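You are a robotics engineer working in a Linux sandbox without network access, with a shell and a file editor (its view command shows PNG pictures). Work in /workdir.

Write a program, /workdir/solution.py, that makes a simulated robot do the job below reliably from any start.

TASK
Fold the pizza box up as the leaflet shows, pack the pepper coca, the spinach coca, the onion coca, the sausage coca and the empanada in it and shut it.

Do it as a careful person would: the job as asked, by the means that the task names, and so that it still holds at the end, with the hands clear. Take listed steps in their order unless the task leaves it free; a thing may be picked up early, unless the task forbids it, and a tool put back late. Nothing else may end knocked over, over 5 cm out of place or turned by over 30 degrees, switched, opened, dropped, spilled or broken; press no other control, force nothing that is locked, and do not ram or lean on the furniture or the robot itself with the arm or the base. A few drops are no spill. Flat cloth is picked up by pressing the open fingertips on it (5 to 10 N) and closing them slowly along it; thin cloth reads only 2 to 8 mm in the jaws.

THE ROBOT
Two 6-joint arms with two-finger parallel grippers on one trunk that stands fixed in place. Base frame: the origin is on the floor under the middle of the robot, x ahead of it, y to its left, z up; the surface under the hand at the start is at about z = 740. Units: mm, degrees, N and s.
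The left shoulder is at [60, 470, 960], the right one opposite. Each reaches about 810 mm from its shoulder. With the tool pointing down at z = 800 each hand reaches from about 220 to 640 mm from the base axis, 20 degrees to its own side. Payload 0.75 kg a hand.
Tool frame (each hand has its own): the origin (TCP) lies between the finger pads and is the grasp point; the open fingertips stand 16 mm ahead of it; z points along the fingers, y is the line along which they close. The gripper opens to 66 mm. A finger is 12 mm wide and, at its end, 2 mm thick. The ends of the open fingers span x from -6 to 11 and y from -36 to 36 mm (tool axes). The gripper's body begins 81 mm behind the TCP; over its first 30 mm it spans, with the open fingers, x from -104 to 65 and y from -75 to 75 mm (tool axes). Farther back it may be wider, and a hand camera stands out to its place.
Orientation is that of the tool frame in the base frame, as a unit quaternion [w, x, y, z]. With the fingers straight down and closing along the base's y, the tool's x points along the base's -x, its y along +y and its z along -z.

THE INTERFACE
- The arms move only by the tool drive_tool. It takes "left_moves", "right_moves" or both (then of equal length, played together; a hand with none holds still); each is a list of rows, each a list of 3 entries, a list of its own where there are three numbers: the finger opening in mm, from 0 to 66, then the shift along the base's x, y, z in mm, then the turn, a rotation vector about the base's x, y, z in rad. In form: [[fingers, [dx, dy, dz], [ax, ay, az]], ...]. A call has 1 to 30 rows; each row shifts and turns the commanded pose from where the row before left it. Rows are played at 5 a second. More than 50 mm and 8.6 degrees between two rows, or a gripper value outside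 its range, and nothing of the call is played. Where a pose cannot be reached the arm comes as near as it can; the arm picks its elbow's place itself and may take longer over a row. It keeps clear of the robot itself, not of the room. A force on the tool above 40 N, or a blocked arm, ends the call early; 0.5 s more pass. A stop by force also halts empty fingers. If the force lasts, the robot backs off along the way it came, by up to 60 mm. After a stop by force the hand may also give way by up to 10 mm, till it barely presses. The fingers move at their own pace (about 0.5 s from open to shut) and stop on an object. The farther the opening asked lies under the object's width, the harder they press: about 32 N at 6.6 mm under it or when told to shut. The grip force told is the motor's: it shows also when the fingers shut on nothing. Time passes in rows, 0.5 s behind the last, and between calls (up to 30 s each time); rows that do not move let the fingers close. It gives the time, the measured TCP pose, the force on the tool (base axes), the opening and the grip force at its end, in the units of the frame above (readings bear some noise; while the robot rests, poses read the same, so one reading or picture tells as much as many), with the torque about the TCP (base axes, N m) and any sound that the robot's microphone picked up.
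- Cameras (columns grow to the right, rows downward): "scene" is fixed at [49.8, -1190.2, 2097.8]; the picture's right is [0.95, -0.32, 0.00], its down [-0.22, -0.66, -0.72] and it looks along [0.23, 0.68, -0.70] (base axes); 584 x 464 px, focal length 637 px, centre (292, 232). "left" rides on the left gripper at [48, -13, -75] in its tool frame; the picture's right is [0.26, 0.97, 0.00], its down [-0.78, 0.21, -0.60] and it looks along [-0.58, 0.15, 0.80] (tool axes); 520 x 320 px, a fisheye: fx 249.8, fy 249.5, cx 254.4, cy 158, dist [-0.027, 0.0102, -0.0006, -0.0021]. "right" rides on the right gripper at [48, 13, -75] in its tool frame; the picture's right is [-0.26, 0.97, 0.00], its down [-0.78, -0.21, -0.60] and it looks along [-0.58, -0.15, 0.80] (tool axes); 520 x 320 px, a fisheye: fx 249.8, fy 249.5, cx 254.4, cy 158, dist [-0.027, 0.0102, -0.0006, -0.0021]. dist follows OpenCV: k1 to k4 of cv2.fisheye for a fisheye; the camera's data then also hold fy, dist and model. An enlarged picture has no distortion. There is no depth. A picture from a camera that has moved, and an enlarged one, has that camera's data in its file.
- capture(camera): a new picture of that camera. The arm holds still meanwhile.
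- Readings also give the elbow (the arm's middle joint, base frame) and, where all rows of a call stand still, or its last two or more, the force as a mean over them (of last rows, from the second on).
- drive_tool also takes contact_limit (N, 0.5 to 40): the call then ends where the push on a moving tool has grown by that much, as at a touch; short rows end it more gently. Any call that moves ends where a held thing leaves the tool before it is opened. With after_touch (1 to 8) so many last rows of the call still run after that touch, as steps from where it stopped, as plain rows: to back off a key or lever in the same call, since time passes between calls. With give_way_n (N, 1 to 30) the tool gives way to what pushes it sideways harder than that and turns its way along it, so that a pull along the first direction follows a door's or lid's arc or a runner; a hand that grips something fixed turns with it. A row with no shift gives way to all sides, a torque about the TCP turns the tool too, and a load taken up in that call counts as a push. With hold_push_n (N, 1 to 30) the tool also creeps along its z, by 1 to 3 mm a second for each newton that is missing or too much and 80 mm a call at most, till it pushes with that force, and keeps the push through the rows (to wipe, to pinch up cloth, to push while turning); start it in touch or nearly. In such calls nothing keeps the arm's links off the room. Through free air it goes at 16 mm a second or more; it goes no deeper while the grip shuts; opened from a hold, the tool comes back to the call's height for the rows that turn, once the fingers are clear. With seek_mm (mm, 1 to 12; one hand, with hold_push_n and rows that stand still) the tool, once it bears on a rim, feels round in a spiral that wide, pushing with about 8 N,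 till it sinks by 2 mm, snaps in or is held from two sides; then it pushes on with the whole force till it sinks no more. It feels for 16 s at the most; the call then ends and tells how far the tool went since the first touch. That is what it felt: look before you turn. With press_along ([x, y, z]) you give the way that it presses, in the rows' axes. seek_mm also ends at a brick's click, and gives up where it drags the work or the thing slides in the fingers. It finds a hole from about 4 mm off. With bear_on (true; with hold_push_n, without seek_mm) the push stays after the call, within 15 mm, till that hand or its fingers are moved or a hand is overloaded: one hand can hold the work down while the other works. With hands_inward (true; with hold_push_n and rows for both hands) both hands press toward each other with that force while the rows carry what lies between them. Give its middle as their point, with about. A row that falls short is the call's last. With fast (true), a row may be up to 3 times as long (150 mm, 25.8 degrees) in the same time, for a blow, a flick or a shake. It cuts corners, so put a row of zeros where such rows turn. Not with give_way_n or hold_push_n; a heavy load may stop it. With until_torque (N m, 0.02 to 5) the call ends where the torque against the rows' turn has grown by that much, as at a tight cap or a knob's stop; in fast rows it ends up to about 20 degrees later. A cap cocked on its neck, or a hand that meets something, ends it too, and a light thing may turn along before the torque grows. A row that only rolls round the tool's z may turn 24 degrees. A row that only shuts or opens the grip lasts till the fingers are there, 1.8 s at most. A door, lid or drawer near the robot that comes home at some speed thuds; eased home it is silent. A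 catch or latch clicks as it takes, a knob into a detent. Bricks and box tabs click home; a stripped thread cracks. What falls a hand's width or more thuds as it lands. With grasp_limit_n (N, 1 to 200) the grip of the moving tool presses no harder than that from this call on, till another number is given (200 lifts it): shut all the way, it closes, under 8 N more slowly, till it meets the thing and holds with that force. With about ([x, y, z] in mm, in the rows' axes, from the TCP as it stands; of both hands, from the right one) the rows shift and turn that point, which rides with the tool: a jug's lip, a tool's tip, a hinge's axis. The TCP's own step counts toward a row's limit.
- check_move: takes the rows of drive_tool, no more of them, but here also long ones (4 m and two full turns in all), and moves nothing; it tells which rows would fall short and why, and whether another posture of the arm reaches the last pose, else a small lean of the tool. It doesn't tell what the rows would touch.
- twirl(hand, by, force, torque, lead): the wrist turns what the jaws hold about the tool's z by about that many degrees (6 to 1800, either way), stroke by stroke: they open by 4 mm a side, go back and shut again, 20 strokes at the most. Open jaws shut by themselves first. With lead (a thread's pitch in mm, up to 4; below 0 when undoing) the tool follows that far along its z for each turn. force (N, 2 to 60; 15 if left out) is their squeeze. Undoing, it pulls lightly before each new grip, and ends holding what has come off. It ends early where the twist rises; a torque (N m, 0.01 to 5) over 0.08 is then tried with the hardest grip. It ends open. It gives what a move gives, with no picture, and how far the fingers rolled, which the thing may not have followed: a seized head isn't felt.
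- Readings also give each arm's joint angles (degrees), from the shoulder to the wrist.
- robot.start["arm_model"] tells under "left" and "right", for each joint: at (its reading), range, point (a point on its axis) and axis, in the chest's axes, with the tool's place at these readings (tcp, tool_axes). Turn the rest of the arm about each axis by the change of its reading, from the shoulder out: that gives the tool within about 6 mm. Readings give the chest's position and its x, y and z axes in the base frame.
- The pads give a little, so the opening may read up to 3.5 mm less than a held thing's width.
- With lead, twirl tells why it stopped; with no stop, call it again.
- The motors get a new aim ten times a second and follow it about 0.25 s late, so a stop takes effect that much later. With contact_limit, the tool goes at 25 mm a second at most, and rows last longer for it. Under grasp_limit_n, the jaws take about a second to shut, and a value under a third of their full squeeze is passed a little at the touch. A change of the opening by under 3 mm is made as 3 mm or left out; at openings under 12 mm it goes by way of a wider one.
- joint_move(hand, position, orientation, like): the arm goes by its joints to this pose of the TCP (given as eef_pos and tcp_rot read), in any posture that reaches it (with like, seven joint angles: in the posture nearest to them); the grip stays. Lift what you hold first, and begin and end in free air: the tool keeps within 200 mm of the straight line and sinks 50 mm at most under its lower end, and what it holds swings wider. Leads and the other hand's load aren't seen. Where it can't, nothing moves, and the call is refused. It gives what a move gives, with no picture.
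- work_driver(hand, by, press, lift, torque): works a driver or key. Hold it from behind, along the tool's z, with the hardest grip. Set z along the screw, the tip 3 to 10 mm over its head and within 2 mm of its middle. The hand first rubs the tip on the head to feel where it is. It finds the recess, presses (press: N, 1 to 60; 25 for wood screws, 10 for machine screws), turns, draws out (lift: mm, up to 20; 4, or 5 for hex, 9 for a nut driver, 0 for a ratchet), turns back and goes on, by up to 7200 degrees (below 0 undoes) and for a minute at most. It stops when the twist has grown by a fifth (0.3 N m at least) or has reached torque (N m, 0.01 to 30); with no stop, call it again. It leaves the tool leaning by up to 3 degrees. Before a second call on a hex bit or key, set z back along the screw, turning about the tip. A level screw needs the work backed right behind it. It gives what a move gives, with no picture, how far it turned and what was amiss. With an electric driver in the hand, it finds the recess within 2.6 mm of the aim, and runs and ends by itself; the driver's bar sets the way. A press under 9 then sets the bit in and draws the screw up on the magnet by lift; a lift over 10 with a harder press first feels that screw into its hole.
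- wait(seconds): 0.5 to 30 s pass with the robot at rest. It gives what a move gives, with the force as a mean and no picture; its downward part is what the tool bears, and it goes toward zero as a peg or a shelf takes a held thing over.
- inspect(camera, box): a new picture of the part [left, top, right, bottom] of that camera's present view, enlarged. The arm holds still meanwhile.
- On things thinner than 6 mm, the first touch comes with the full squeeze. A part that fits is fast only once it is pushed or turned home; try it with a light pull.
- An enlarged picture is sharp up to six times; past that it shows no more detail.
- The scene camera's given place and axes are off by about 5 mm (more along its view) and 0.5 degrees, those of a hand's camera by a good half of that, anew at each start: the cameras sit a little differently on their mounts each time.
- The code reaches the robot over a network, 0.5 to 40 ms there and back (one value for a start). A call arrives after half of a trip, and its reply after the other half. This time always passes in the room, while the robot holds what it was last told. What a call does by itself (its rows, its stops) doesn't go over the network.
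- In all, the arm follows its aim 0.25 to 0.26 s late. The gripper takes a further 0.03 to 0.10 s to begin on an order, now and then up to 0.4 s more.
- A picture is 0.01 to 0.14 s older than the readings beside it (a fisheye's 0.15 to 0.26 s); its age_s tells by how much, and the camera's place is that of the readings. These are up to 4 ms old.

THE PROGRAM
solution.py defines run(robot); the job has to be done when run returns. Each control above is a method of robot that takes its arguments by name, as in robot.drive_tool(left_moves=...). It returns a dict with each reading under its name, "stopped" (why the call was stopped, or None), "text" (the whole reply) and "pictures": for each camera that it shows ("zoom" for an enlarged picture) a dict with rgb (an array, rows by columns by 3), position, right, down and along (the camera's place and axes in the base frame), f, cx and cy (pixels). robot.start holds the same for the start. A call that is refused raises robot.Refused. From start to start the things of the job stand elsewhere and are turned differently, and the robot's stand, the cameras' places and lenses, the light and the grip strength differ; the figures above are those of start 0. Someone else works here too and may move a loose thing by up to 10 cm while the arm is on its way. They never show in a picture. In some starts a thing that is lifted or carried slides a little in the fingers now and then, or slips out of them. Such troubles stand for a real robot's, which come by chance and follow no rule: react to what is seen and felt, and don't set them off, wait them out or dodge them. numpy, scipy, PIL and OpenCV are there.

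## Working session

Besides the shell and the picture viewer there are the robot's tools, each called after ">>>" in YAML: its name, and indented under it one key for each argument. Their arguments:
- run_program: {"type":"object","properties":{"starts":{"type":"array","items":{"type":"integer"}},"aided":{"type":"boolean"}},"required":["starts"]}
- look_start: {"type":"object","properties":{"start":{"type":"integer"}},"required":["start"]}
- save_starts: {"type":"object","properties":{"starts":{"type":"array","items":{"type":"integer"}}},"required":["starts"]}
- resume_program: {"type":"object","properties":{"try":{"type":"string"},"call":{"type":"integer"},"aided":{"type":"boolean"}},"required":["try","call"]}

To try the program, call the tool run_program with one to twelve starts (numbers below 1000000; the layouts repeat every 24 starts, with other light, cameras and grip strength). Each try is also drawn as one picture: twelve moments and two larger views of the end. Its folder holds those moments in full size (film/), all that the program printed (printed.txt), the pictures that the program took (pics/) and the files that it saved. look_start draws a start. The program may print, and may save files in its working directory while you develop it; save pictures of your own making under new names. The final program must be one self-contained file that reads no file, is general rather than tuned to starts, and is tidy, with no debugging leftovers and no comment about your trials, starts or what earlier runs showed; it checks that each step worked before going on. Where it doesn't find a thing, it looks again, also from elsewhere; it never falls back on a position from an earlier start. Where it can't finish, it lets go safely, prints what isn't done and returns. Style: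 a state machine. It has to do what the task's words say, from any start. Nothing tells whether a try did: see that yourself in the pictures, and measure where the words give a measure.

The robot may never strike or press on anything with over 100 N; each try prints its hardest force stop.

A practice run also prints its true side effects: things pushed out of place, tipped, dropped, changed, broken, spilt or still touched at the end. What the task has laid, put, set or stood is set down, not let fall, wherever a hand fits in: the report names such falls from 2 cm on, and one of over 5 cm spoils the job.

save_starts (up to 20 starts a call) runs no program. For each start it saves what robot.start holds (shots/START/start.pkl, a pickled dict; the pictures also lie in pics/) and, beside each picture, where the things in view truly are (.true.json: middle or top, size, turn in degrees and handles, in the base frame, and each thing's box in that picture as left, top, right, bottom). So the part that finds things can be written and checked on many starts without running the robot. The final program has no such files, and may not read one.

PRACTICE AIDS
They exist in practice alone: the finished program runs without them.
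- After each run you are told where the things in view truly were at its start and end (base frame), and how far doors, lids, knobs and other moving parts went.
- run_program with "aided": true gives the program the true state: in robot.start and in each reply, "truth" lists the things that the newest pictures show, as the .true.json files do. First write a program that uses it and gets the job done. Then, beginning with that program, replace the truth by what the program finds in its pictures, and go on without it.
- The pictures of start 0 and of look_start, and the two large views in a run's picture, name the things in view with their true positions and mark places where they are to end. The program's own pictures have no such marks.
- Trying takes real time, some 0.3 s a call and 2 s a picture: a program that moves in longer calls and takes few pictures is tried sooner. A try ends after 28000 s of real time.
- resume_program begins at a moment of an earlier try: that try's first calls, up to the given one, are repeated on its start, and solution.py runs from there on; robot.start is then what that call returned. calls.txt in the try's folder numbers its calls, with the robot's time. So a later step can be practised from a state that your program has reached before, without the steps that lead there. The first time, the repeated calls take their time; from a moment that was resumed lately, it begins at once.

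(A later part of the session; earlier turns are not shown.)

View /workdir/view/m.png

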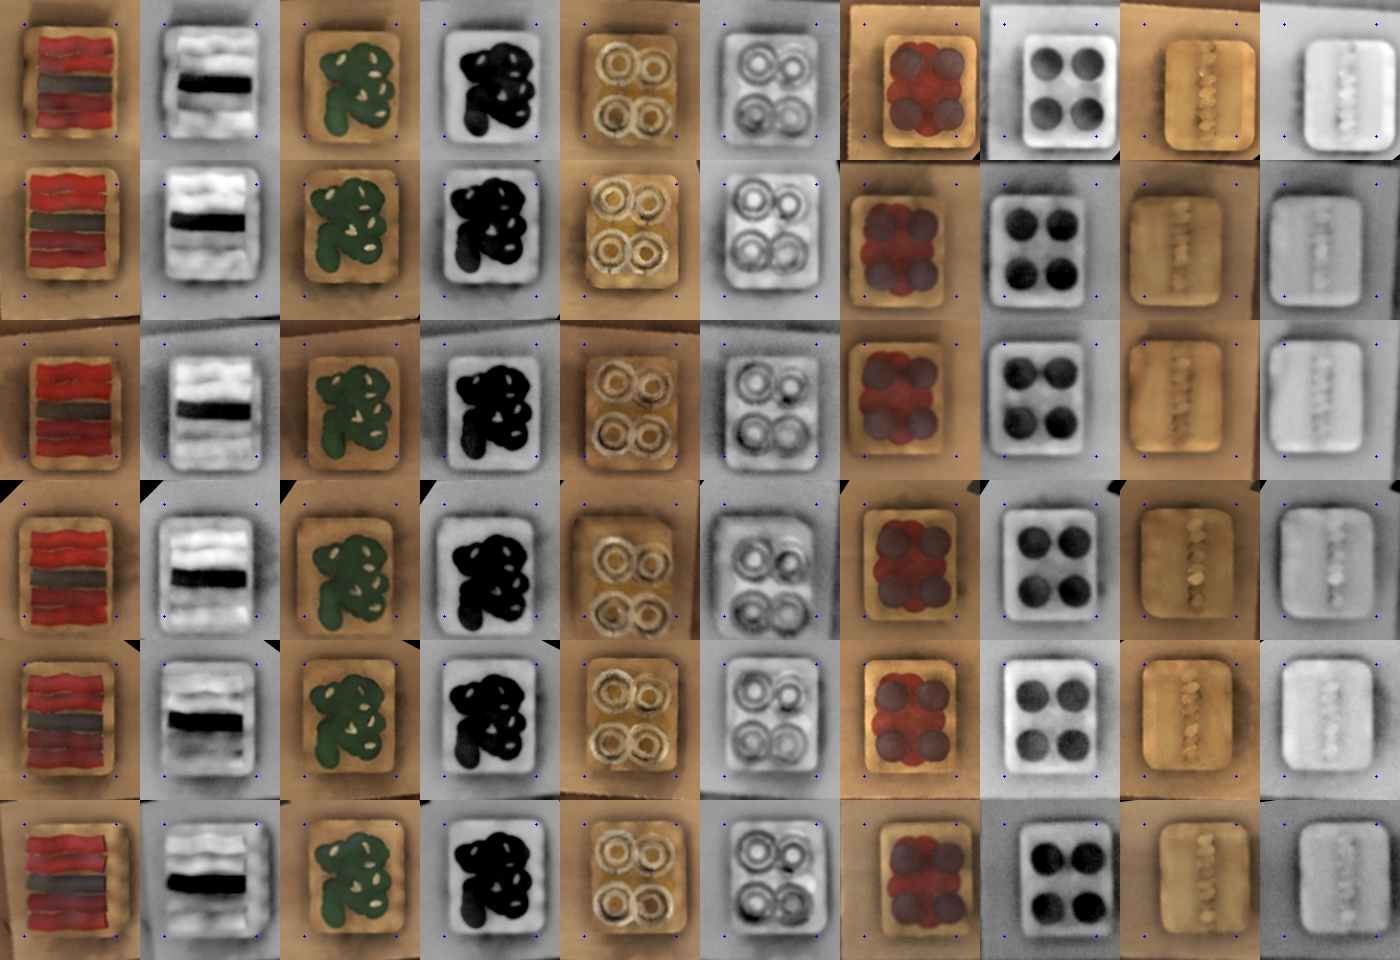

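```bash
cd /workdir; wc -l src/*.py; cat src/a_math.py src/b_card.py
```

```text
   143 src/a_math.py
   157 src/b_card.py
   241 src/c_arm.py
   337 src/d_vision.py
   135 src/e_room.py
   153 src/f_rig.py
   482 src/g_skills.py
   144 src/h_front.py
   180 src/i_lid.py
   217 src/z_job.py
  2189 total
"""Folds a pizza box from its flat blank, packs five pastries in it and shuts it.

The hand cameras keep track of the box's place and of the angle of each crease, and of how far the arms
truly are from their readings. A state machine picks each next step from what they see.
Units: mm, degrees, N. Poses are 4 x 4 matrices.
"""
import re
from collections import namedtuple
from functools import cached_property, lru_cache
from itertools import product

import cv2
import numpy as np
from scipy import ndimage
from scipy.spatial import cKDTree
from scipy.spatial.transform import Rotation

X, Y, Z = np.eye(3)
NO_FORCE = np.zeros(3)
TABLE = 740.0
FINGERTIP = 16.0


class Stopped(Exception):
    """A move ended early."""


class Stuck(Exception):
    """The job cannot go on."""


# ---------------------------------------------------------------- geometry

def sin(degrees):
    return np.sin(np.radians(degrees))


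def cos(degrees):
    return np.cos(np.radians(degrees))


def bearing(y, x):
    return np.degrees(np.arctan2(y, x))


def wrapped(degrees):
    return (degrees + 180) % 360 - 180


def length(v):
    return np.linalg.norm(v, axis=-1)


def unit(v):
    v = np.asarray(v, float)
    return v / (length(v)[..., None] + 1e-12)


def capped(v, most):
    return v * min(1, most / (length(v) + 1e-9))


def turn(axis, degrees=1.0):
    return cv2.Rodrigues(np.radians(degrees) * np.asarray(axis, float))[0]


def pose(place=(0, 0, 0), rotation=np.eye(3)):
    T = np.eye(4)
    T[:3, :3], T[:3, 3] = rotation, place
    return T


def planar(places, z=TABLE):
    """The poses of things that lie at (x, y, yaw)."""
    x, y, yaw = np.moveaxis(np.asarray(places, float), -1, 0)
    T = np.tile(np.eye(4), np.shape(x) + (1, 1))
    T[..., 0, 0], T[..., 0, 1], T[..., 1, 0], T[..., 1, 1] = cos(yaw), -sin(yaw), sin(yaw), cos(yaw)
    T[..., 0, 3], T[..., 1, 3], T[..., 2, 3] = x, y, z
    return T


def inverse(T):
    return np.linalg.inv(T)


def placed(T, points):
    """Points, or one point, carried by a pose or by each of many."""
    points = np.asarray(points, float)
    origin = T[..., :3, 3] if points.ndim == 1 else T[..., None, :3, 3]
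    return points @ np.swapaxes(T[..., :3, :3], -1, -2) + origin


def difference(a, b):
    """The shift and the turn (a rotation vector in degrees) that take pose b to pose a."""
    return np.r_[a[:3, 3] - b[:3, 3], np.degrees(Rotation.from_matrix(a[:3, :3] @ b[:3, :3].T).as_rotvec())]


def nudged(T, change):
    return pose(T[:3, 3] + change[:3], turn(change[3:]) @ T[:3, :3])


def shifted(T, shift):
    return pose(T[:3, 3] + shift, T[:3, :3])


def backed(T, distance):
    """A tool pose drawn back along its fingers."""
    return shifted(T, -distance * T[:3, 2])


def swing(point, axis, degrees):
    R = turn(axis, degrees)
    return pose(point - R @ point, R)


def lean(toward, degrees):
    """Straight down, tipped toward a level direction."""
    return unit(toward) * sin(degrees) - Z * cos(degrees)


def attitude(along, closing):
    """The tool's rotation with the fingers along one direction and closing along another."""
    z = unit(along)
    y = unit(closing - z * (closing @ z))
    return np.c_[np.cross(y, z), y, z]


def leaning(toward, degrees):
    """The tool's rotation with the fingers tipped one way and closing across it; their tips then grip best."""
    return attitude(lean(toward, degrees), np.cross(Z, toward))


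def tip_at(point, R, y=0.0, x=2.5):
    """The tool's pose that puts the spot (x, y) of its fingertips' plane at a point."""
    return pose(point - R @ [x, y, FINGERTIP], R)


def grid(*axes):
    return np.stack(np.meshgrid(*axes, indexing="ij"), -1).reshape(-1, len(axes)).astype(float)


def rectangle(long, wide):
    return np.array([(1, 1, 0), (-1, 1, 0), (-1, -1, 0), (1, -1, 0)]) * [long / 2, wide / 2, 0]


# ---------------------------------------------------------------- the box
# Its frame: the origin on the table under the middle of the base, u across the box, v from the front to
# the lid. Each panel is given as it lies in the flat blank, with a point of its crease and the way out.

Panel = namedtuple("Panel", "parent crease out outline")
THICKNESS = 3.0
WALL = 51.2
SIDES = ("right side", "left side")
FRONT_EARS = ("right front ear", "left front ear")
BACK_EARS = ("right back ear", "left back ear")
WINGS = ("right lid wing", "left lid wing")
FRONT_CHAIN = ("front wall", "wall top", "inner wall")
FLAP = "lid flap"


def blank_panels():
    def strip(parent, v0, v1, half0, half1):
        outline = np.array([(half0, v0), (half1, v1), (-half1, v1), (-half0, v0)])
        return Panel(parent, Y * v0, Y * np.sign(v1 - v0), outline)

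    panels = {
        "base": strip(None, -91.5, 91.5, 101.5, 101.5),
        "front wall": strip("base", -91.5, -142.7, 102, 102),
        "wall top": strip("front wall", -142.7, -149.2, 98, 98),
        "inner wall": strip("wall top", -149.2, -199.8, 98, 95),
        "back wall": strip("base", 91.5, 142.7, 102, 102),
        "lid": strip("back wall", 142.7, 315.6, 97, 97),
        FLAP: strip("lid", 315.6, 357.6, 92, 80)}
    side = np.array([(101.5, -88.2), (152.7, -88.2), (152.7, 88.2), (101.5, 88.2)])
    ear = np.array([(104.5, 88.2), (150.9, 88.2), (150.9, 127), (141, 146.8), (104.5, 146.8)])
    wing = np.array([(97, 149), (108, 152), (116, 159), (124, 169), (132, 182), (139, 196), (139, 292.5), (97, 308)])
    for k, u in enumerate((1, -1)):
        panels[SIDES[k]] = Panel("base", X * u * 101.5, X * u, side * [u, 1])
        panels[WINGS[k]] = Panel("lid", np.array([u * 97, 245, 0.0]), X * u, wing * [u, 1])
        for names, v in ((FRONT_EARS, -1), (BACK_EARS, 1)):
            panels[names[k]] = Panel(SIDES[k], np.array([u * 101.5, v * 88.2, 0]), Y * v, ear * [u, v])
    return panels


PANELS = blank_panels()
CREASES = list(PANELS)[1:]
SLOTS = [np.array([(37, -87), (74, -87), (74, -83), (37, -83)]) * [u, 1.0] for u in (1, -1)]
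TABS = [np.array([(38.5, -202.4), (71.5, -202.4), (71.5, -199), (38.5, -199)]) * [u, 1.0] for u in (1, -1)]


def panel_poses(angles):
    """For each panel the pose that takes it from the flat blank's middle plane to where it is folded."""
    poses = {"base": pose(Z * THICKNESS / 2)}
    for name in CREASES:
        panel = PANELS[name]
        poses[name] = poses[panel.parent] @ swing(panel.crease, np.cross(panel.out, Z), angles.get(name, 0))
    return poses


def hangs_on(name, crease):
    return name is not None and (name == crease or hangs_on(PANELS[name].parent, crease))


def filled(outline, spacing=8):
    """Points all over a flat panel."""
    corners = outline.astype(np.float32)
    inner = [p for p in grid(*map(np.arange, corners.min(0), corners.max(0), (spacing, spacing)))
             if cv2.pointPolygonTest(corners, tuple(p), False) > 0]
    rim = [np.linspace(a, b, int(length(a - b) / 5) + 2) for a, b in zip(outline, np.roll(outline, 1, 0))]
    return np.pad(np.vstack(inner + rim), ((0, 0), (0, 1)))


PANEL_POINTS = {name: filled(panel.outline) for name, panel in PANELS.items()}


def card_points(angles, but=()):
    return np.vstack([placed(T, PANEL_POINTS[name]) for name, T in panel_poses(angles).items() if name not in but])


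def card_corners(angles):
    return np.vstack([placed(T, np.pad(PANELS[name].outline, ((0, 0), (0, 1))))
                      for name, T in panel_poses(angles).items()])


def springback(bent):
    """Where a crease comes to rest after it was bent this far."""
    return np.maximum(0.63 * bent - 10.5, 0)


class Solid:
    """The box as slabs with white faces and brown cut edges, to tell which edges a camera can see."""
    BROWN, WHITE, PRINTED = 0, 1, 2
    MOST_FACES = 10

    def __init__(self):
        slabs = [(name, panel.outline, THICKNESS / 2, False) for name, panel in PANELS.items()]
        slabs += [("inner wall", tab, THICKNESS / 2, False) for tab in TABS]
        slabs += [("base", slot, THICKNESS / 2 + 0.05, True) for slot in SLOTS]
        self.owners = [list(PANELS).index(slab[0]) for slab in slabs]
        self.planes = np.tile([0, 0, 1, -1e4], (len(slabs), self.MOST_FACES, 1))
        self.colours = np.zeros(self.planes.shape[:2], int)
        samples = []
        for k, (name, outline, half, is_hole) in enumerate(slabs):
            self.planes[k, :2] = [0, 0, 1, -half], [0, 0, -1, -half]
            if not is_hole:
                self.colours[k, :2] = self.WHITE, self.PRINTED if name == "lid" else self.WHITE
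            corners = np.pad(outline, ((0, 0), (0, 1)))
            for face, (a, b) in enumerate(zip(corners, np.roll(corners, 1, 0)), 2):
                normal = unit(np.cross(b - a, Z))
                normal *= np.sign(normal @ (a - corners.mean(0)))
                self.planes[k, face] = np.r_[normal, -normal @ a]
                creased = not is_hole and self.is_crease(name, a, b)
                self.colours[k, face] = self.WHITE if creased else self.BROWN
                count = int(length(b - a) / 6) + 1
                for share, z in product((np.arange(count) + 0.5) / count, (half,) if is_hole else (half, -half)):
                    samples.append((a + (b - a) * share + Z * z, unit(b - a), self.owners[k], 1.5 if creased else 0.25))
        self.points, self.tangents, self.panels, self.doubt = map(np.array, zip(*samples))
        self.turns_with = np.array([[hangs_on(name, crease) for crease in CREASES] for name in PANELS])

    @staticmethod
    def is_crease(name, a, b):
        return any(abs((np.array([a, b]) - panel.crease) @ panel.out).max() < 0.1
                   for other, panel in PANELS.items() if name in (other, panel.parent))

    def cast(self, poses, origin, rays):
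        """The colour that each ray meets, and how far away."""
        planes = (self.planes @ inverse(poses[self.owners])).astype(np.float32)
        height = planes[..., :3] @ origin.astype(np.float32) + planes[..., 3]
        slope = (rays.astype(np.float32) @ planes[..., :3].reshape(-1, 3).T).reshape((len(rays),) + height.shape)
        slope[slope == 0] = 1e-9
        reach = -height / slope
        entry = np.where(slope < 0, reach, 0)
        near, far = entry.max(2), np.where(slope > 0, reach, 1e6).min(2)
        near[(near >= far) | (near <= 0)] = 1e6
        each, slab = np.arange(len(rays)), near.argmin(1)
        depth = near[each, slab]
        return np.where(depth < 1e6, self.colours[slab, entry[each, slab].argmax(1)], self.BROWN), depth

    def edges(self, angles, origin, pixel, among=slice(None)):
        """The visible borders of white card: points, directions away from the white, and which samples."""
        poses = np.array(list(panel_poses(angles).values()))
        index = np.arange(len(self.points))[among]
        T = poses[self.panels[index]]
        points = np.einsum("nij,nj->ni", T[:, :3, :3], self.points[index]) + T[:, :3, 3]
        rays = unit(points - origin)
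        across = np.cross(rays, np.einsum("nij,nj->ni", T[:, :3, :3], self.tangents[index]))
        keep = (self.cast(poses, origin, rays)[1] > length(points - origin) - 0.8) & (length(across) > 0.3)
        index, points, rays, across = index[keep], points[keep], rays[keep], unit(across[keep])
        before, after = (self.cast(poses, origin, rays + across * pixel * side)[0] for side in (-0.6, 0.6))
        keep = before + after == self.WHITE
        return points[keep], (across * (before - after)[:, None])[keep], index[keep]

    @staticmethod
    def crease_axes(angles):
        poses = panel_poses(angles)
        return (np.array([placed(poses[name], PANELS[name].crease) for name in CREASES]),
                np.array([poses[name][:3, :3] @ np.cross(PANELS[name].out, Z) for name in CREASES]))


SOLID = Solid()
```

```bash
cd /workdir; cat src/c_arm.py src/e_room.py
```

```text
# ---------------------------------------------------------------- the arms

UPPER_ARM, FOREARM, HAND, ELBOW_CRANK = 305.86, 300.0, 199.7, 11.236
JOINT_FRICTION = np.array([0.1, 0.68, 0.3, 0.2, 0.28, 0.2])
JOINT_STIFFNESS = np.array([900, 5000, 4000, 200, 1300, 180.0])
OPEN = 66.0
DOWN = np.diag([-1.0, 1.0, -1.0])

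Step = namedtuple("Step", "pose width force", defaults=(None, None, None))
Drive = namedtuple("Drive", "command aim lag width force")
STILL = Step()
RELAX = Step(force=NO_FORCE)


def block_points(*spans, spacing=14):
    points = grid(*[np.linspace(a, b, int((b - a) / spacing) + 2) for a, b in spans])
    return points[((points == points.min(0)) | (points == points.max(0))).any(1)]


@lru_cache
def finger_points(width, side):
    """One wedge-shaped finger, in the tool's frame."""
    points = []
    for depth in np.linspace(0, 97, 14):
        taper = min(depth, 60) * 0.36
        for x, y in product(np.linspace(-4 - taper, 8 + taper, 4), (max(0, depth - 25) * 0.1, 2 + taper)):
            points.append((x, side * (width / 2 + y), FINGERTIP - depth))
    return np.array(points)


HAND_BLOCKS = [block_points((-22, 22), (-75, 75), (-111, -81)), block_points((36, 62), (-25, 25), (-88, -63)),
               block_points((-104, -40), (-21, 21), (-150, -95)), block_points((-35, 33), (-28, 28), (-215, -81))]
FOREARM_POINTS = np.array([(along, 32 * cos(a), 32 * sin(a)) for along in range(0, 320, 24) for a in range(0, 360, 45)])
HAND_CORNERS = np.vstack([grid((-22, 22), (-75, 75), (-111, -81)), grid((-104, -40), (-21, 21), (-150, -95)),
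                          grid((62,), (-25, 25), (-88, -63)), grid((0,), (0,), (-215,))])
FINGER_CORNERS = np.vstack([grid((2.5,), (-35, 35), (FINGERTIP,)), grid((-15, 19), (-46, 46), (-14,)),
                            grid((-26, 30), (-57, 57), (-44,))])


def hand_parts(T, width):
    return [placed(T, part) for part in (finger_points(width, 1), finger_points(width, -1), *HAND_BLOCKS)]


class Linkage:
    """The kinematics of one arm: yaw, shoulder and elbow, then a roll, pitch, roll wrist."""

    def __init__(self, shoulder):
        self.shoulder = np.array(shoulder, float)

    def forward(self, q):
        """The tool's pose, and the points and axes of the joints."""
        upper = turn(Z, q[0]) @ turn(Y, q[1] + ELBOW_CRANK)
        fore = upper @ turn(Y, q[2] - ELBOW_CRANK)
        rolled = fore @ turn(Z, q[3])
        R = rolled @ turn(Y, q[4]) @ turn(Z, q[5])
        elbow = self.shoulder + UPPER_ARM * upper[:, 2]
        wrist = elbow + FOREARM * fore[:, 2]
        return (pose(wrist + HAND * R[:, 2], R), np.array([self.shoulder, self.shoulder, elbow, wrist, wrist, wrist]),
                np.array([Z, upper[:, 1], upper[:, 1], fore[:, 2], rolled[:, 1], R[:, 2]]))

    def pose(self, q):
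        return self.forward(q)[0]

    def tip_jacobian(self, q):
        """The fingertips' shift for each radian of each joint."""
        T, points, axes = self.forward(q)
        return np.cross(axes, placed(T, Z * FINGERTIP) - points).T

    def joints(self, T, least_bend=0.0):
        """The joint angles for a pose, or for each of many. Out of reach, the elbow is as straight as it may be."""
        wrist = T[..., :3, 3] - HAND * T[..., :3, 2] - self.shoulder
        out, up = length(wrist[..., :2]), wrist[..., 2]
        stretch = (out ** 2 + up ** 2 - UPPER_ARM ** 2 - FOREARM ** 2) / (2 * UPPER_ARM * FOREARM)
        bend = np.degrees(np.arccos(np.clip(stretch, -1, cos(least_bend))))
        yaw = bearing(wrist[..., 1], wrist[..., 0])
        tilt = bearing(out, up) - bearing(FOREARM * sin(bend), UPPER_ARM + FOREARM * cos(bend))
        c, s, cy, sy = (v[..., None] for v in (cos(tilt + bend), sin(tilt + bend), cos(yaw), sin(yaw)))
        ahead, y = cy * T[..., 0, :3] + sy * T[..., 1, :3], cy * T[..., 1, :3] - sy * T[..., 0, :3]
        x, z = c * ahead - s * T[..., 2, :3], s * ahead + c * T[..., 2, :3]
        pitch = np.degrees(np.arccos(np.clip(z[..., 2], -1, 1)))
        return np.stack([yaw, tilt - ELBOW_CRANK, bend + ELBOW_CRANK, bearing(y[..., 2], x[..., 2]), pitch,
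                         bearing(z[..., 1], -z[..., 0])], -1)

    def joints_near(self, T, near):
        q = self.joints(T, 13)
        both = near + wrapped(np.array([q, q * [1, 1, 1, 1, -1, 1] + [0, 0, 0, 180, 0, 180]]) - near)
        return both[abs(both - near).sum(1).argmin()]

    def parts(self, T, width):
        """Points on the fingers, the hand and the forearm, for a pose or for each of many."""
        q = self.joints(T)
        heading, tilt = planar(q[..., :1] * Z)[..., :3, :3], q[..., 1:2] + ELBOW_CRANK
        elbow = self.shoulder + UPPER_ARM * (heading[..., 0] * sin(tilt) + Z * cos(tilt))
        along = unit(placed(T, -HAND * Z) - elbow)
        axes = np.stack([along, heading[..., 1], np.cross(along, heading[..., 1])], -2)
        return hand_parts(T, width) + [elbow[..., None, :] + FOREARM_POINTS @ axes]


class Arm:
    """One soft arm. Poses given to it are true ones: it allows for its offsets, friction and give."""

    def __init__(self, rig, name):
        self.rig, self.name = rig, name
        self.side = 1 if name == "left" else -1
        self.linkage = Linkage((60, 470 * self.side, 960))
        self.usual_joints = np.array([-45 * self.side, 25, 85, 0, 65, 0])
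        self.drive = Drive(self.read_pose(), self.read_joints(), np.zeros(6), self.width, NO_FORCE)
        self.bias = np.zeros(6)
        self.fixed_lag = None
        self.holding = False

    def reading(self, what):
        return self.rig.reply[f"{self.name}_{what}"]

    def read_pose(self):
        return pose(self.reading("eef_pos"), Rotation.from_quat(np.roll(self.reading("tcp_rot"), -1)).as_matrix())

    def read_joints(self):
        return self.linkage.joints(self.read_pose())

    @property
    def width(self):
        return float(np.clip(self.reading("width"), 0, OPEN))

    @property
    def felt(self):
        return np.array(self.reading("contact_force"))

    def true(self, q):
        return self.rig.tracker.true_joints(self, q)

    def motor(self, q):
        return self.rig.tracker.motor_joints(self, q)

    @property
    def pose(self):
        return self.linkage.pose(self.true(self.read_joints()))

    @property
    def aim(self):
        return self.linkage.pose(self.true(self.drive.aim))

    @property
    def other(self):
        return self.rig.arms[self is self.rig.arms[0]]

    def outward(self, point):
        return unit((point - self.linkage.shoulder) * [1, 1, 0])

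    def natural(self, point, tipped=0.0):
        """The rotation in which the arm reaches for a point with its wrist unrolled."""
        return leaning(self.outward(point), tipped)

    def cloud(self, paths, width=OPEN):
        """The room that the arm takes along a path of poses, or along each of many."""
        points = np.concatenate(self.linkage.parts(np.asarray(paths), width), -2)
        return points.reshape(points.shape[:-3] + (-1, 3))

    def ease(self, paths):
        """How far the joints stay from their limits along each path of poses; below 0 it cannot be played."""
        q = self.motor(self.linkage.joints(paths))
        rolls = abs(np.unwrap(q[..., [3, 5]], period=360, axis=-2)).max(-1)
        return np.min([(67 - q[..., 1]) / 5, (q[..., 2] - 27) / 18, (150 - q[..., 2]) / 8, (q[..., 4] - 14) / 8,
                       (120 - q[..., 4]) / 5, (165 - rolls) / 10], axis=(0, -1))

    def miss(self):
        """How far the fingertips are from where they should be."""
        return placed(self.aim, Z * FINGERTIP) - placed(self.pose, Z * FINGERTIP)

    def force_to_arrive(self, axes=3, most=14.0):
        """The push that makes up for that miss; with two axes, only its level part."""
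        J = self.linkage.tip_jacobian(self.read_joints())[:axes]
        give = np.radians(J / JOINT_STIFFNESS) @ J.T + 0.15 * np.eye(axes)
        force = self.drive.force.copy()
        force[:axes] = capped(force[:axes] + 0.85 * np.linalg.solve(give, self.miss()[:axes]), most)
        return force

    def push_for(self, reading, most=34.0):
        """The downward push that brings the force read to about so much."""
        lacking = np.sqrt(max(reading ** 2 - self.felt[:2] @ self.felt[:2], 100)) - self.felt[2]
        return -Z * np.clip(-self.drive.force[2] + np.clip(0.8 * lacking, -8, 12), 0, most)

    def fix_lag(self, start, end):
        """Keep the allowance for friction steady through a move in touch, so that the push does not jump."""
        self.fixed_lag = 0.85 * np.clip(wrapped(self.linkage.joints(end) - self.linkage.joints(start)), -1, 1)

    def plan(self, steps, pace, spin):
        """The drive's state after each row on the way through these steps."""
        _, q, lag, width, force = self.drive
        here, states = self.aim, []
        for step in steps:
            goal = here if step.pose is None else step.pose
            push = force if step.force is None else step.force
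            width = width if step.width is None else float(np.clip(step.width, 0, OPEN))
            way = difference(goal, here)
            count = int(np.ceil(max(length(way[:3]) / pace, length(way[3:]) / spin, length(push - force) / 5, 1) - 1e-6))
            for share in np.arange(1, count + 1) / count:
                last, q = q, self.motor(self.linkage.joints_near(nudged(here, way * share), self.true(q)))
                lag = np.clip(lag + (q - last) / 0.06, -1, 1) if self.fixed_lag is None else self.fixed_lag
                now = force + (push - force) * share
                lead = JOINT_FRICTION * lag + now @ self.linkage.tip_jacobian(q) / JOINT_STIFFNESS
                states.append(Drive(nudged(self.linkage.pose(q + lead), self.bias), q, lag, width, now))
            here, force = goal, push
        return states

    def learn_bias(self):
        """In free air: take in how far from its command the arm has come to rest."""
        q = self.read_joints()
        rest = self.linkage.pose(q + JOINT_FRICTION * self.drive.lag)
        self.drive, self.bias = self.drive._replace(aim=q), difference(self.drive.command, rest)
        if length(self.bias[3:]) > 6:
            self.drive, self.bias = self.drive._replace(command=rest), np.zeros(6)

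    def take_stop(self):
        """After a stop the command lies where the tool has got to."""
        here = self.read_pose()
        self.drive = Drive(here, self.linkage.joints(nudged(here, -self.bias)), np.zeros(6), self.drive.width, NO_FORCE)
        self.fixed_lag = None

    def take_shortfall(self):
        lead = difference(self.drive.command, self.linkage.pose(self.drive.aim))
        self.drive = self.drive._replace(command=nudged(self.read_pose(), lead), aim=self.read_joints())

    def route(self, goal, width=None, height=0.0):
        """Steps that rise, cross over while the joints turn the way their ranges allow, and come down."""
        start = self.aim
        q0, q1 = self.true(self.drive.aim), self.linkage.joints(goal)
        level = max(start[2, 3], goal[2, 3], height)
        shares = np.linspace(0, 1, int(abs(q1 - q0).max() / 20) + 2)[0 if level > start[2, 3] + 3 else 1:]
        places = [np.r_[start[:2, 3] + (goal - start)[:2, 3] * share, level] for share in shares]
        steps = [Step(pose(place, self.linkage.pose(q0 + (q1 - q0) * share)[:3, :3]), width if share else None)
                 for place, share in zip(places, shares)]
        return steps + [Step(goal, width)]

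    def move(self, *steps, **options):
        self.rig.move({self: steps}, **options)

    def glide(self, *steps, pace=45):
        self.move(*steps, pace=pace, spin=8, free=True)


# ---------------------------------------------------------------- seeing the room

class Chart:
    """A square grid laid over the table, on which pictures are drawn as if from above."""

    def __init__(self, corner, size, cell):
        self.corner, self.cell = np.array(corner, float), cell
        self.shape = tuple(int(side / cell) for side in size)
        self.points = (self.corner + cell * grid(*map(range, self.shape))).reshape(self.shape + (2,))

    def index(self, points):
        cells = np.clip(np.rint((points[..., :2] - self.corner) / self.cell), 0, np.array(self.shape) - 1).astype(int)
        return cells[..., 0], cells[..., 1]

    def draw(self, picture, camera, z=TABLE):
        """The picture's colours on the level plane at z, and where it shows that plane."""
        points = placed(inverse(camera), np.dstack([self.points, np.full(self.shape, z)]))
        pixels = picture.project(points).astype(np.float32)
        seen = picture.shows(pixels) & (points[..., 2] > 0.2 * length(points))
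        return cv2.remap(picture.rgb, pixels, None, cv2.INTER_LINEAR).astype(np.float32), seen

    def mask(self, polygons, margin=0.0):
        image = np.zeros(self.shape, np.uint8)
        for polygon in polygons:
            corners = np.rint((polygon[:, 1::-1] - self.corner[::-1]) / self.cell * 16).astype(np.int32)
            cv2.fillPoly(image, [corners], 1, shift=4)
        return self.distance(image > 0) <= margin

    def distance(self, mask):
        return np.minimum(cv2.distanceTransform(np.uint8(~mask), cv2.DIST_L2, 5), 1e3) * self.cell

    def match(self, evidence, polygons, yaws, band):
        """The score and the (x, y, yaw) at which a shape best covers the evidence, with none in a band round it."""
        reach = self.cell * int(max(length(polygon).max() for polygon in polygons) / self.cell + band / self.cell + 1)
        stamp, found = Chart((-reach, -reach), (2 * reach + self.cell,) * 2, self.cell), []
        for yaw in yaws:
            distance = stamp.distance(stamp.mask([polygon @ turn(Z, yaw)[:2, :2].T for polygon in polygons]))
            inside, around = distance == 0, (distance > 0) & (distance <= band)
            kernel = np.float32(inside / inside.sum() - around / around.sum())
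            score = cv2.filter2D(np.float32(evidence), -1, kernel, borderType=cv2.BORDER_CONSTANT)
            found.append((score.max(), *self.points[np.unravel_index(score.argmax(), self.shape)], yaw))
        return max(found)[0], np.array(max(found)[1:])


TABLE_CHART = Chart((100, -850), (800, 1700), 4)


def redness(rgb):
    return np.log((rgb[..., 0] + 5) / (rgb[..., 2] + 5))


def whiteness(rgb, seen):
    """1 for white, -1 for brown, 0 for what is hidden or dark."""
    value = np.clip((0.38 - redness(rgb)) / 0.15, -1, 1)
    bright = rgb[..., 2] > 0.5 * np.percentile(rgb[..., 2][seen], 90)
    return value * seen * ((value < 0) | bright)


def find_blank(views):
    """Where the flat blank lies, roughly, from pictures and the poses of their cameras."""
    evidence = np.mean([whiteness(*TABLE_CHART.draw(*view)) for view in views], 0)
    return TABLE_CHART.match(evidence, [panel.outline for panel in PANELS.values()], range(0, 360, 4), 30)


class Room:
    """How high things stand on and round the table: the robot's stand, the leaflet and the boards."""
    BOARDS = ((265, 100), (180, 100))
    STAND_EDGE, STAND_TOP = 170, 833
    LEAFLET_SLOPE, LEAFLET_HEIGHT, LADEN_BOARD = 1.5, 275, 32
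    FIRM_FROM = 280

    def __init__(self):
        self.boards = []
        self.leaflet = np.zeros(TABLE_CHART.shape, bool)
        self.update()

    def chart(self, views, box):
        """Find the leaflet and the boards in pictures taken while the flat blank lies at this pose."""
        chart = TABLE_CHART
        blank = chart.mask([placed(box, np.pad(panel.outline, ((0, 0), (0, 1)))) for panel in PANELS.values()], 10)
        white = np.array([whiteness(*chart.draw(*view)) for view in views])
        ahead = (chart.points[..., 0] > 400) & ~blank
        solid = ahead & (white.max(0) > 0.5) & ((white < -0.5).sum(0) < 0.34 * (white > 0.5).sum(0))
        solid = cv2.morphologyEx(np.uint8(solid), cv2.MORPH_OPEN, np.ones((4, 4), np.uint8))
        self.leaflet = cv2.morphologyEx(solid, cv2.MORPH_CLOSE, np.ones((15, 15), np.uint8)) > 0
        self.find_boards(views, blank | self.leaflet)

    def find_boards(self, views, taken):
        chart, total, count = TABLE_CHART, 0, 0
        for view in views:
            rgb, seen = chart.draw(*view, TABLE + 10)
            wood = seen & (redness(rgb) > 0.4) & ~taken
            if wood.sum() > 500:
                yellow = np.log(rgb + 3) @ [-0.6, 1, -0.4]
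                total, count = total + wood * np.clip((yellow - np.median(yellow[wood])) / 0.06 - 0.6, -1, 1), count + wood
        evidence, self.boards = total / np.maximum(count, 1), []
        for side in (1, -1):
            half = np.where(side * chart.points[..., 1] > 0, evidence, -1)
            found = [(*chart.match(half, [rectangle(*size)[:, :2]], range(0, 180, 4), 16), size) for size in self.BOARDS]
            score, place, size = max(found, key=lambda match: match[0])
            if score > 0.5:
                self.boards.append((place, size))
        self.update()

    def update(self):
        chart = TABLE_CHART
        boards = chart.mask([placed(planar(place), rectangle(*size)) for place, size in self.boards])
        slope = np.minimum(chart.distance(~self.leaflet) * self.LEAFLET_SLOPE, self.LEAFLET_HEIGHT)
        heights = np.maximum(slope, boards * self.LADEN_BOARD)
        stand = chart.points[..., 0] <= self.STAND_EDGE
        heights[stand] = self.STAND_TOP - TABLE
        self.room_left = chart.distance(boards | self.leaflet)
        levels = np.arange(0, 300, 10)
        spans = np.array([chart.distance(heights > level) for level in levels], np.float32)
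        above = np.maximum(levels[:, None] - levels - 5, 0)
        self.gaps = np.array([np.hypot(spans, rise[:, None, None]).min(0) for rise in above], np.float32)

    def gap(self, points):
        """How far points are from the things in the room."""
        level = np.clip((points[..., 2] - TABLE) // 10, 0, len(self.gaps) - 1).astype(int)
        return self.gaps[(level, *TABLE_CHART.index(points))]

    def ease(self, paths):
        """How well the hand stays clear of the room along each path; below 0 it does not."""
        body, fingers = placed(paths, HAND_CORNERS), placed(paths, FINGER_CORNERS)
        return np.min([(self.gap(body).min(-1) - 8) / 6, (self.gap(fingers).min(-1) - 4) / 6,
                       (body[..., 2].min(-1) - TABLE - 12) / 6], axis=(0, -1))

    def card_gap(self, boxes, angles):
        """How far the box, at each of these poses, lies from the boards and the leaflet."""
        rim = np.unique(np.rint(card_points(angles)[:, :2] / 12) * 12, axis=0)
        rim = rim[(cKDTree(rim).query(rim, 5)[0][:, -1] > 13)]
        return self.room_left[TABLE_CHART.index(placed(boxes, np.pad(rim, ((0, 0), (0, 1)))))].min(-1)
```

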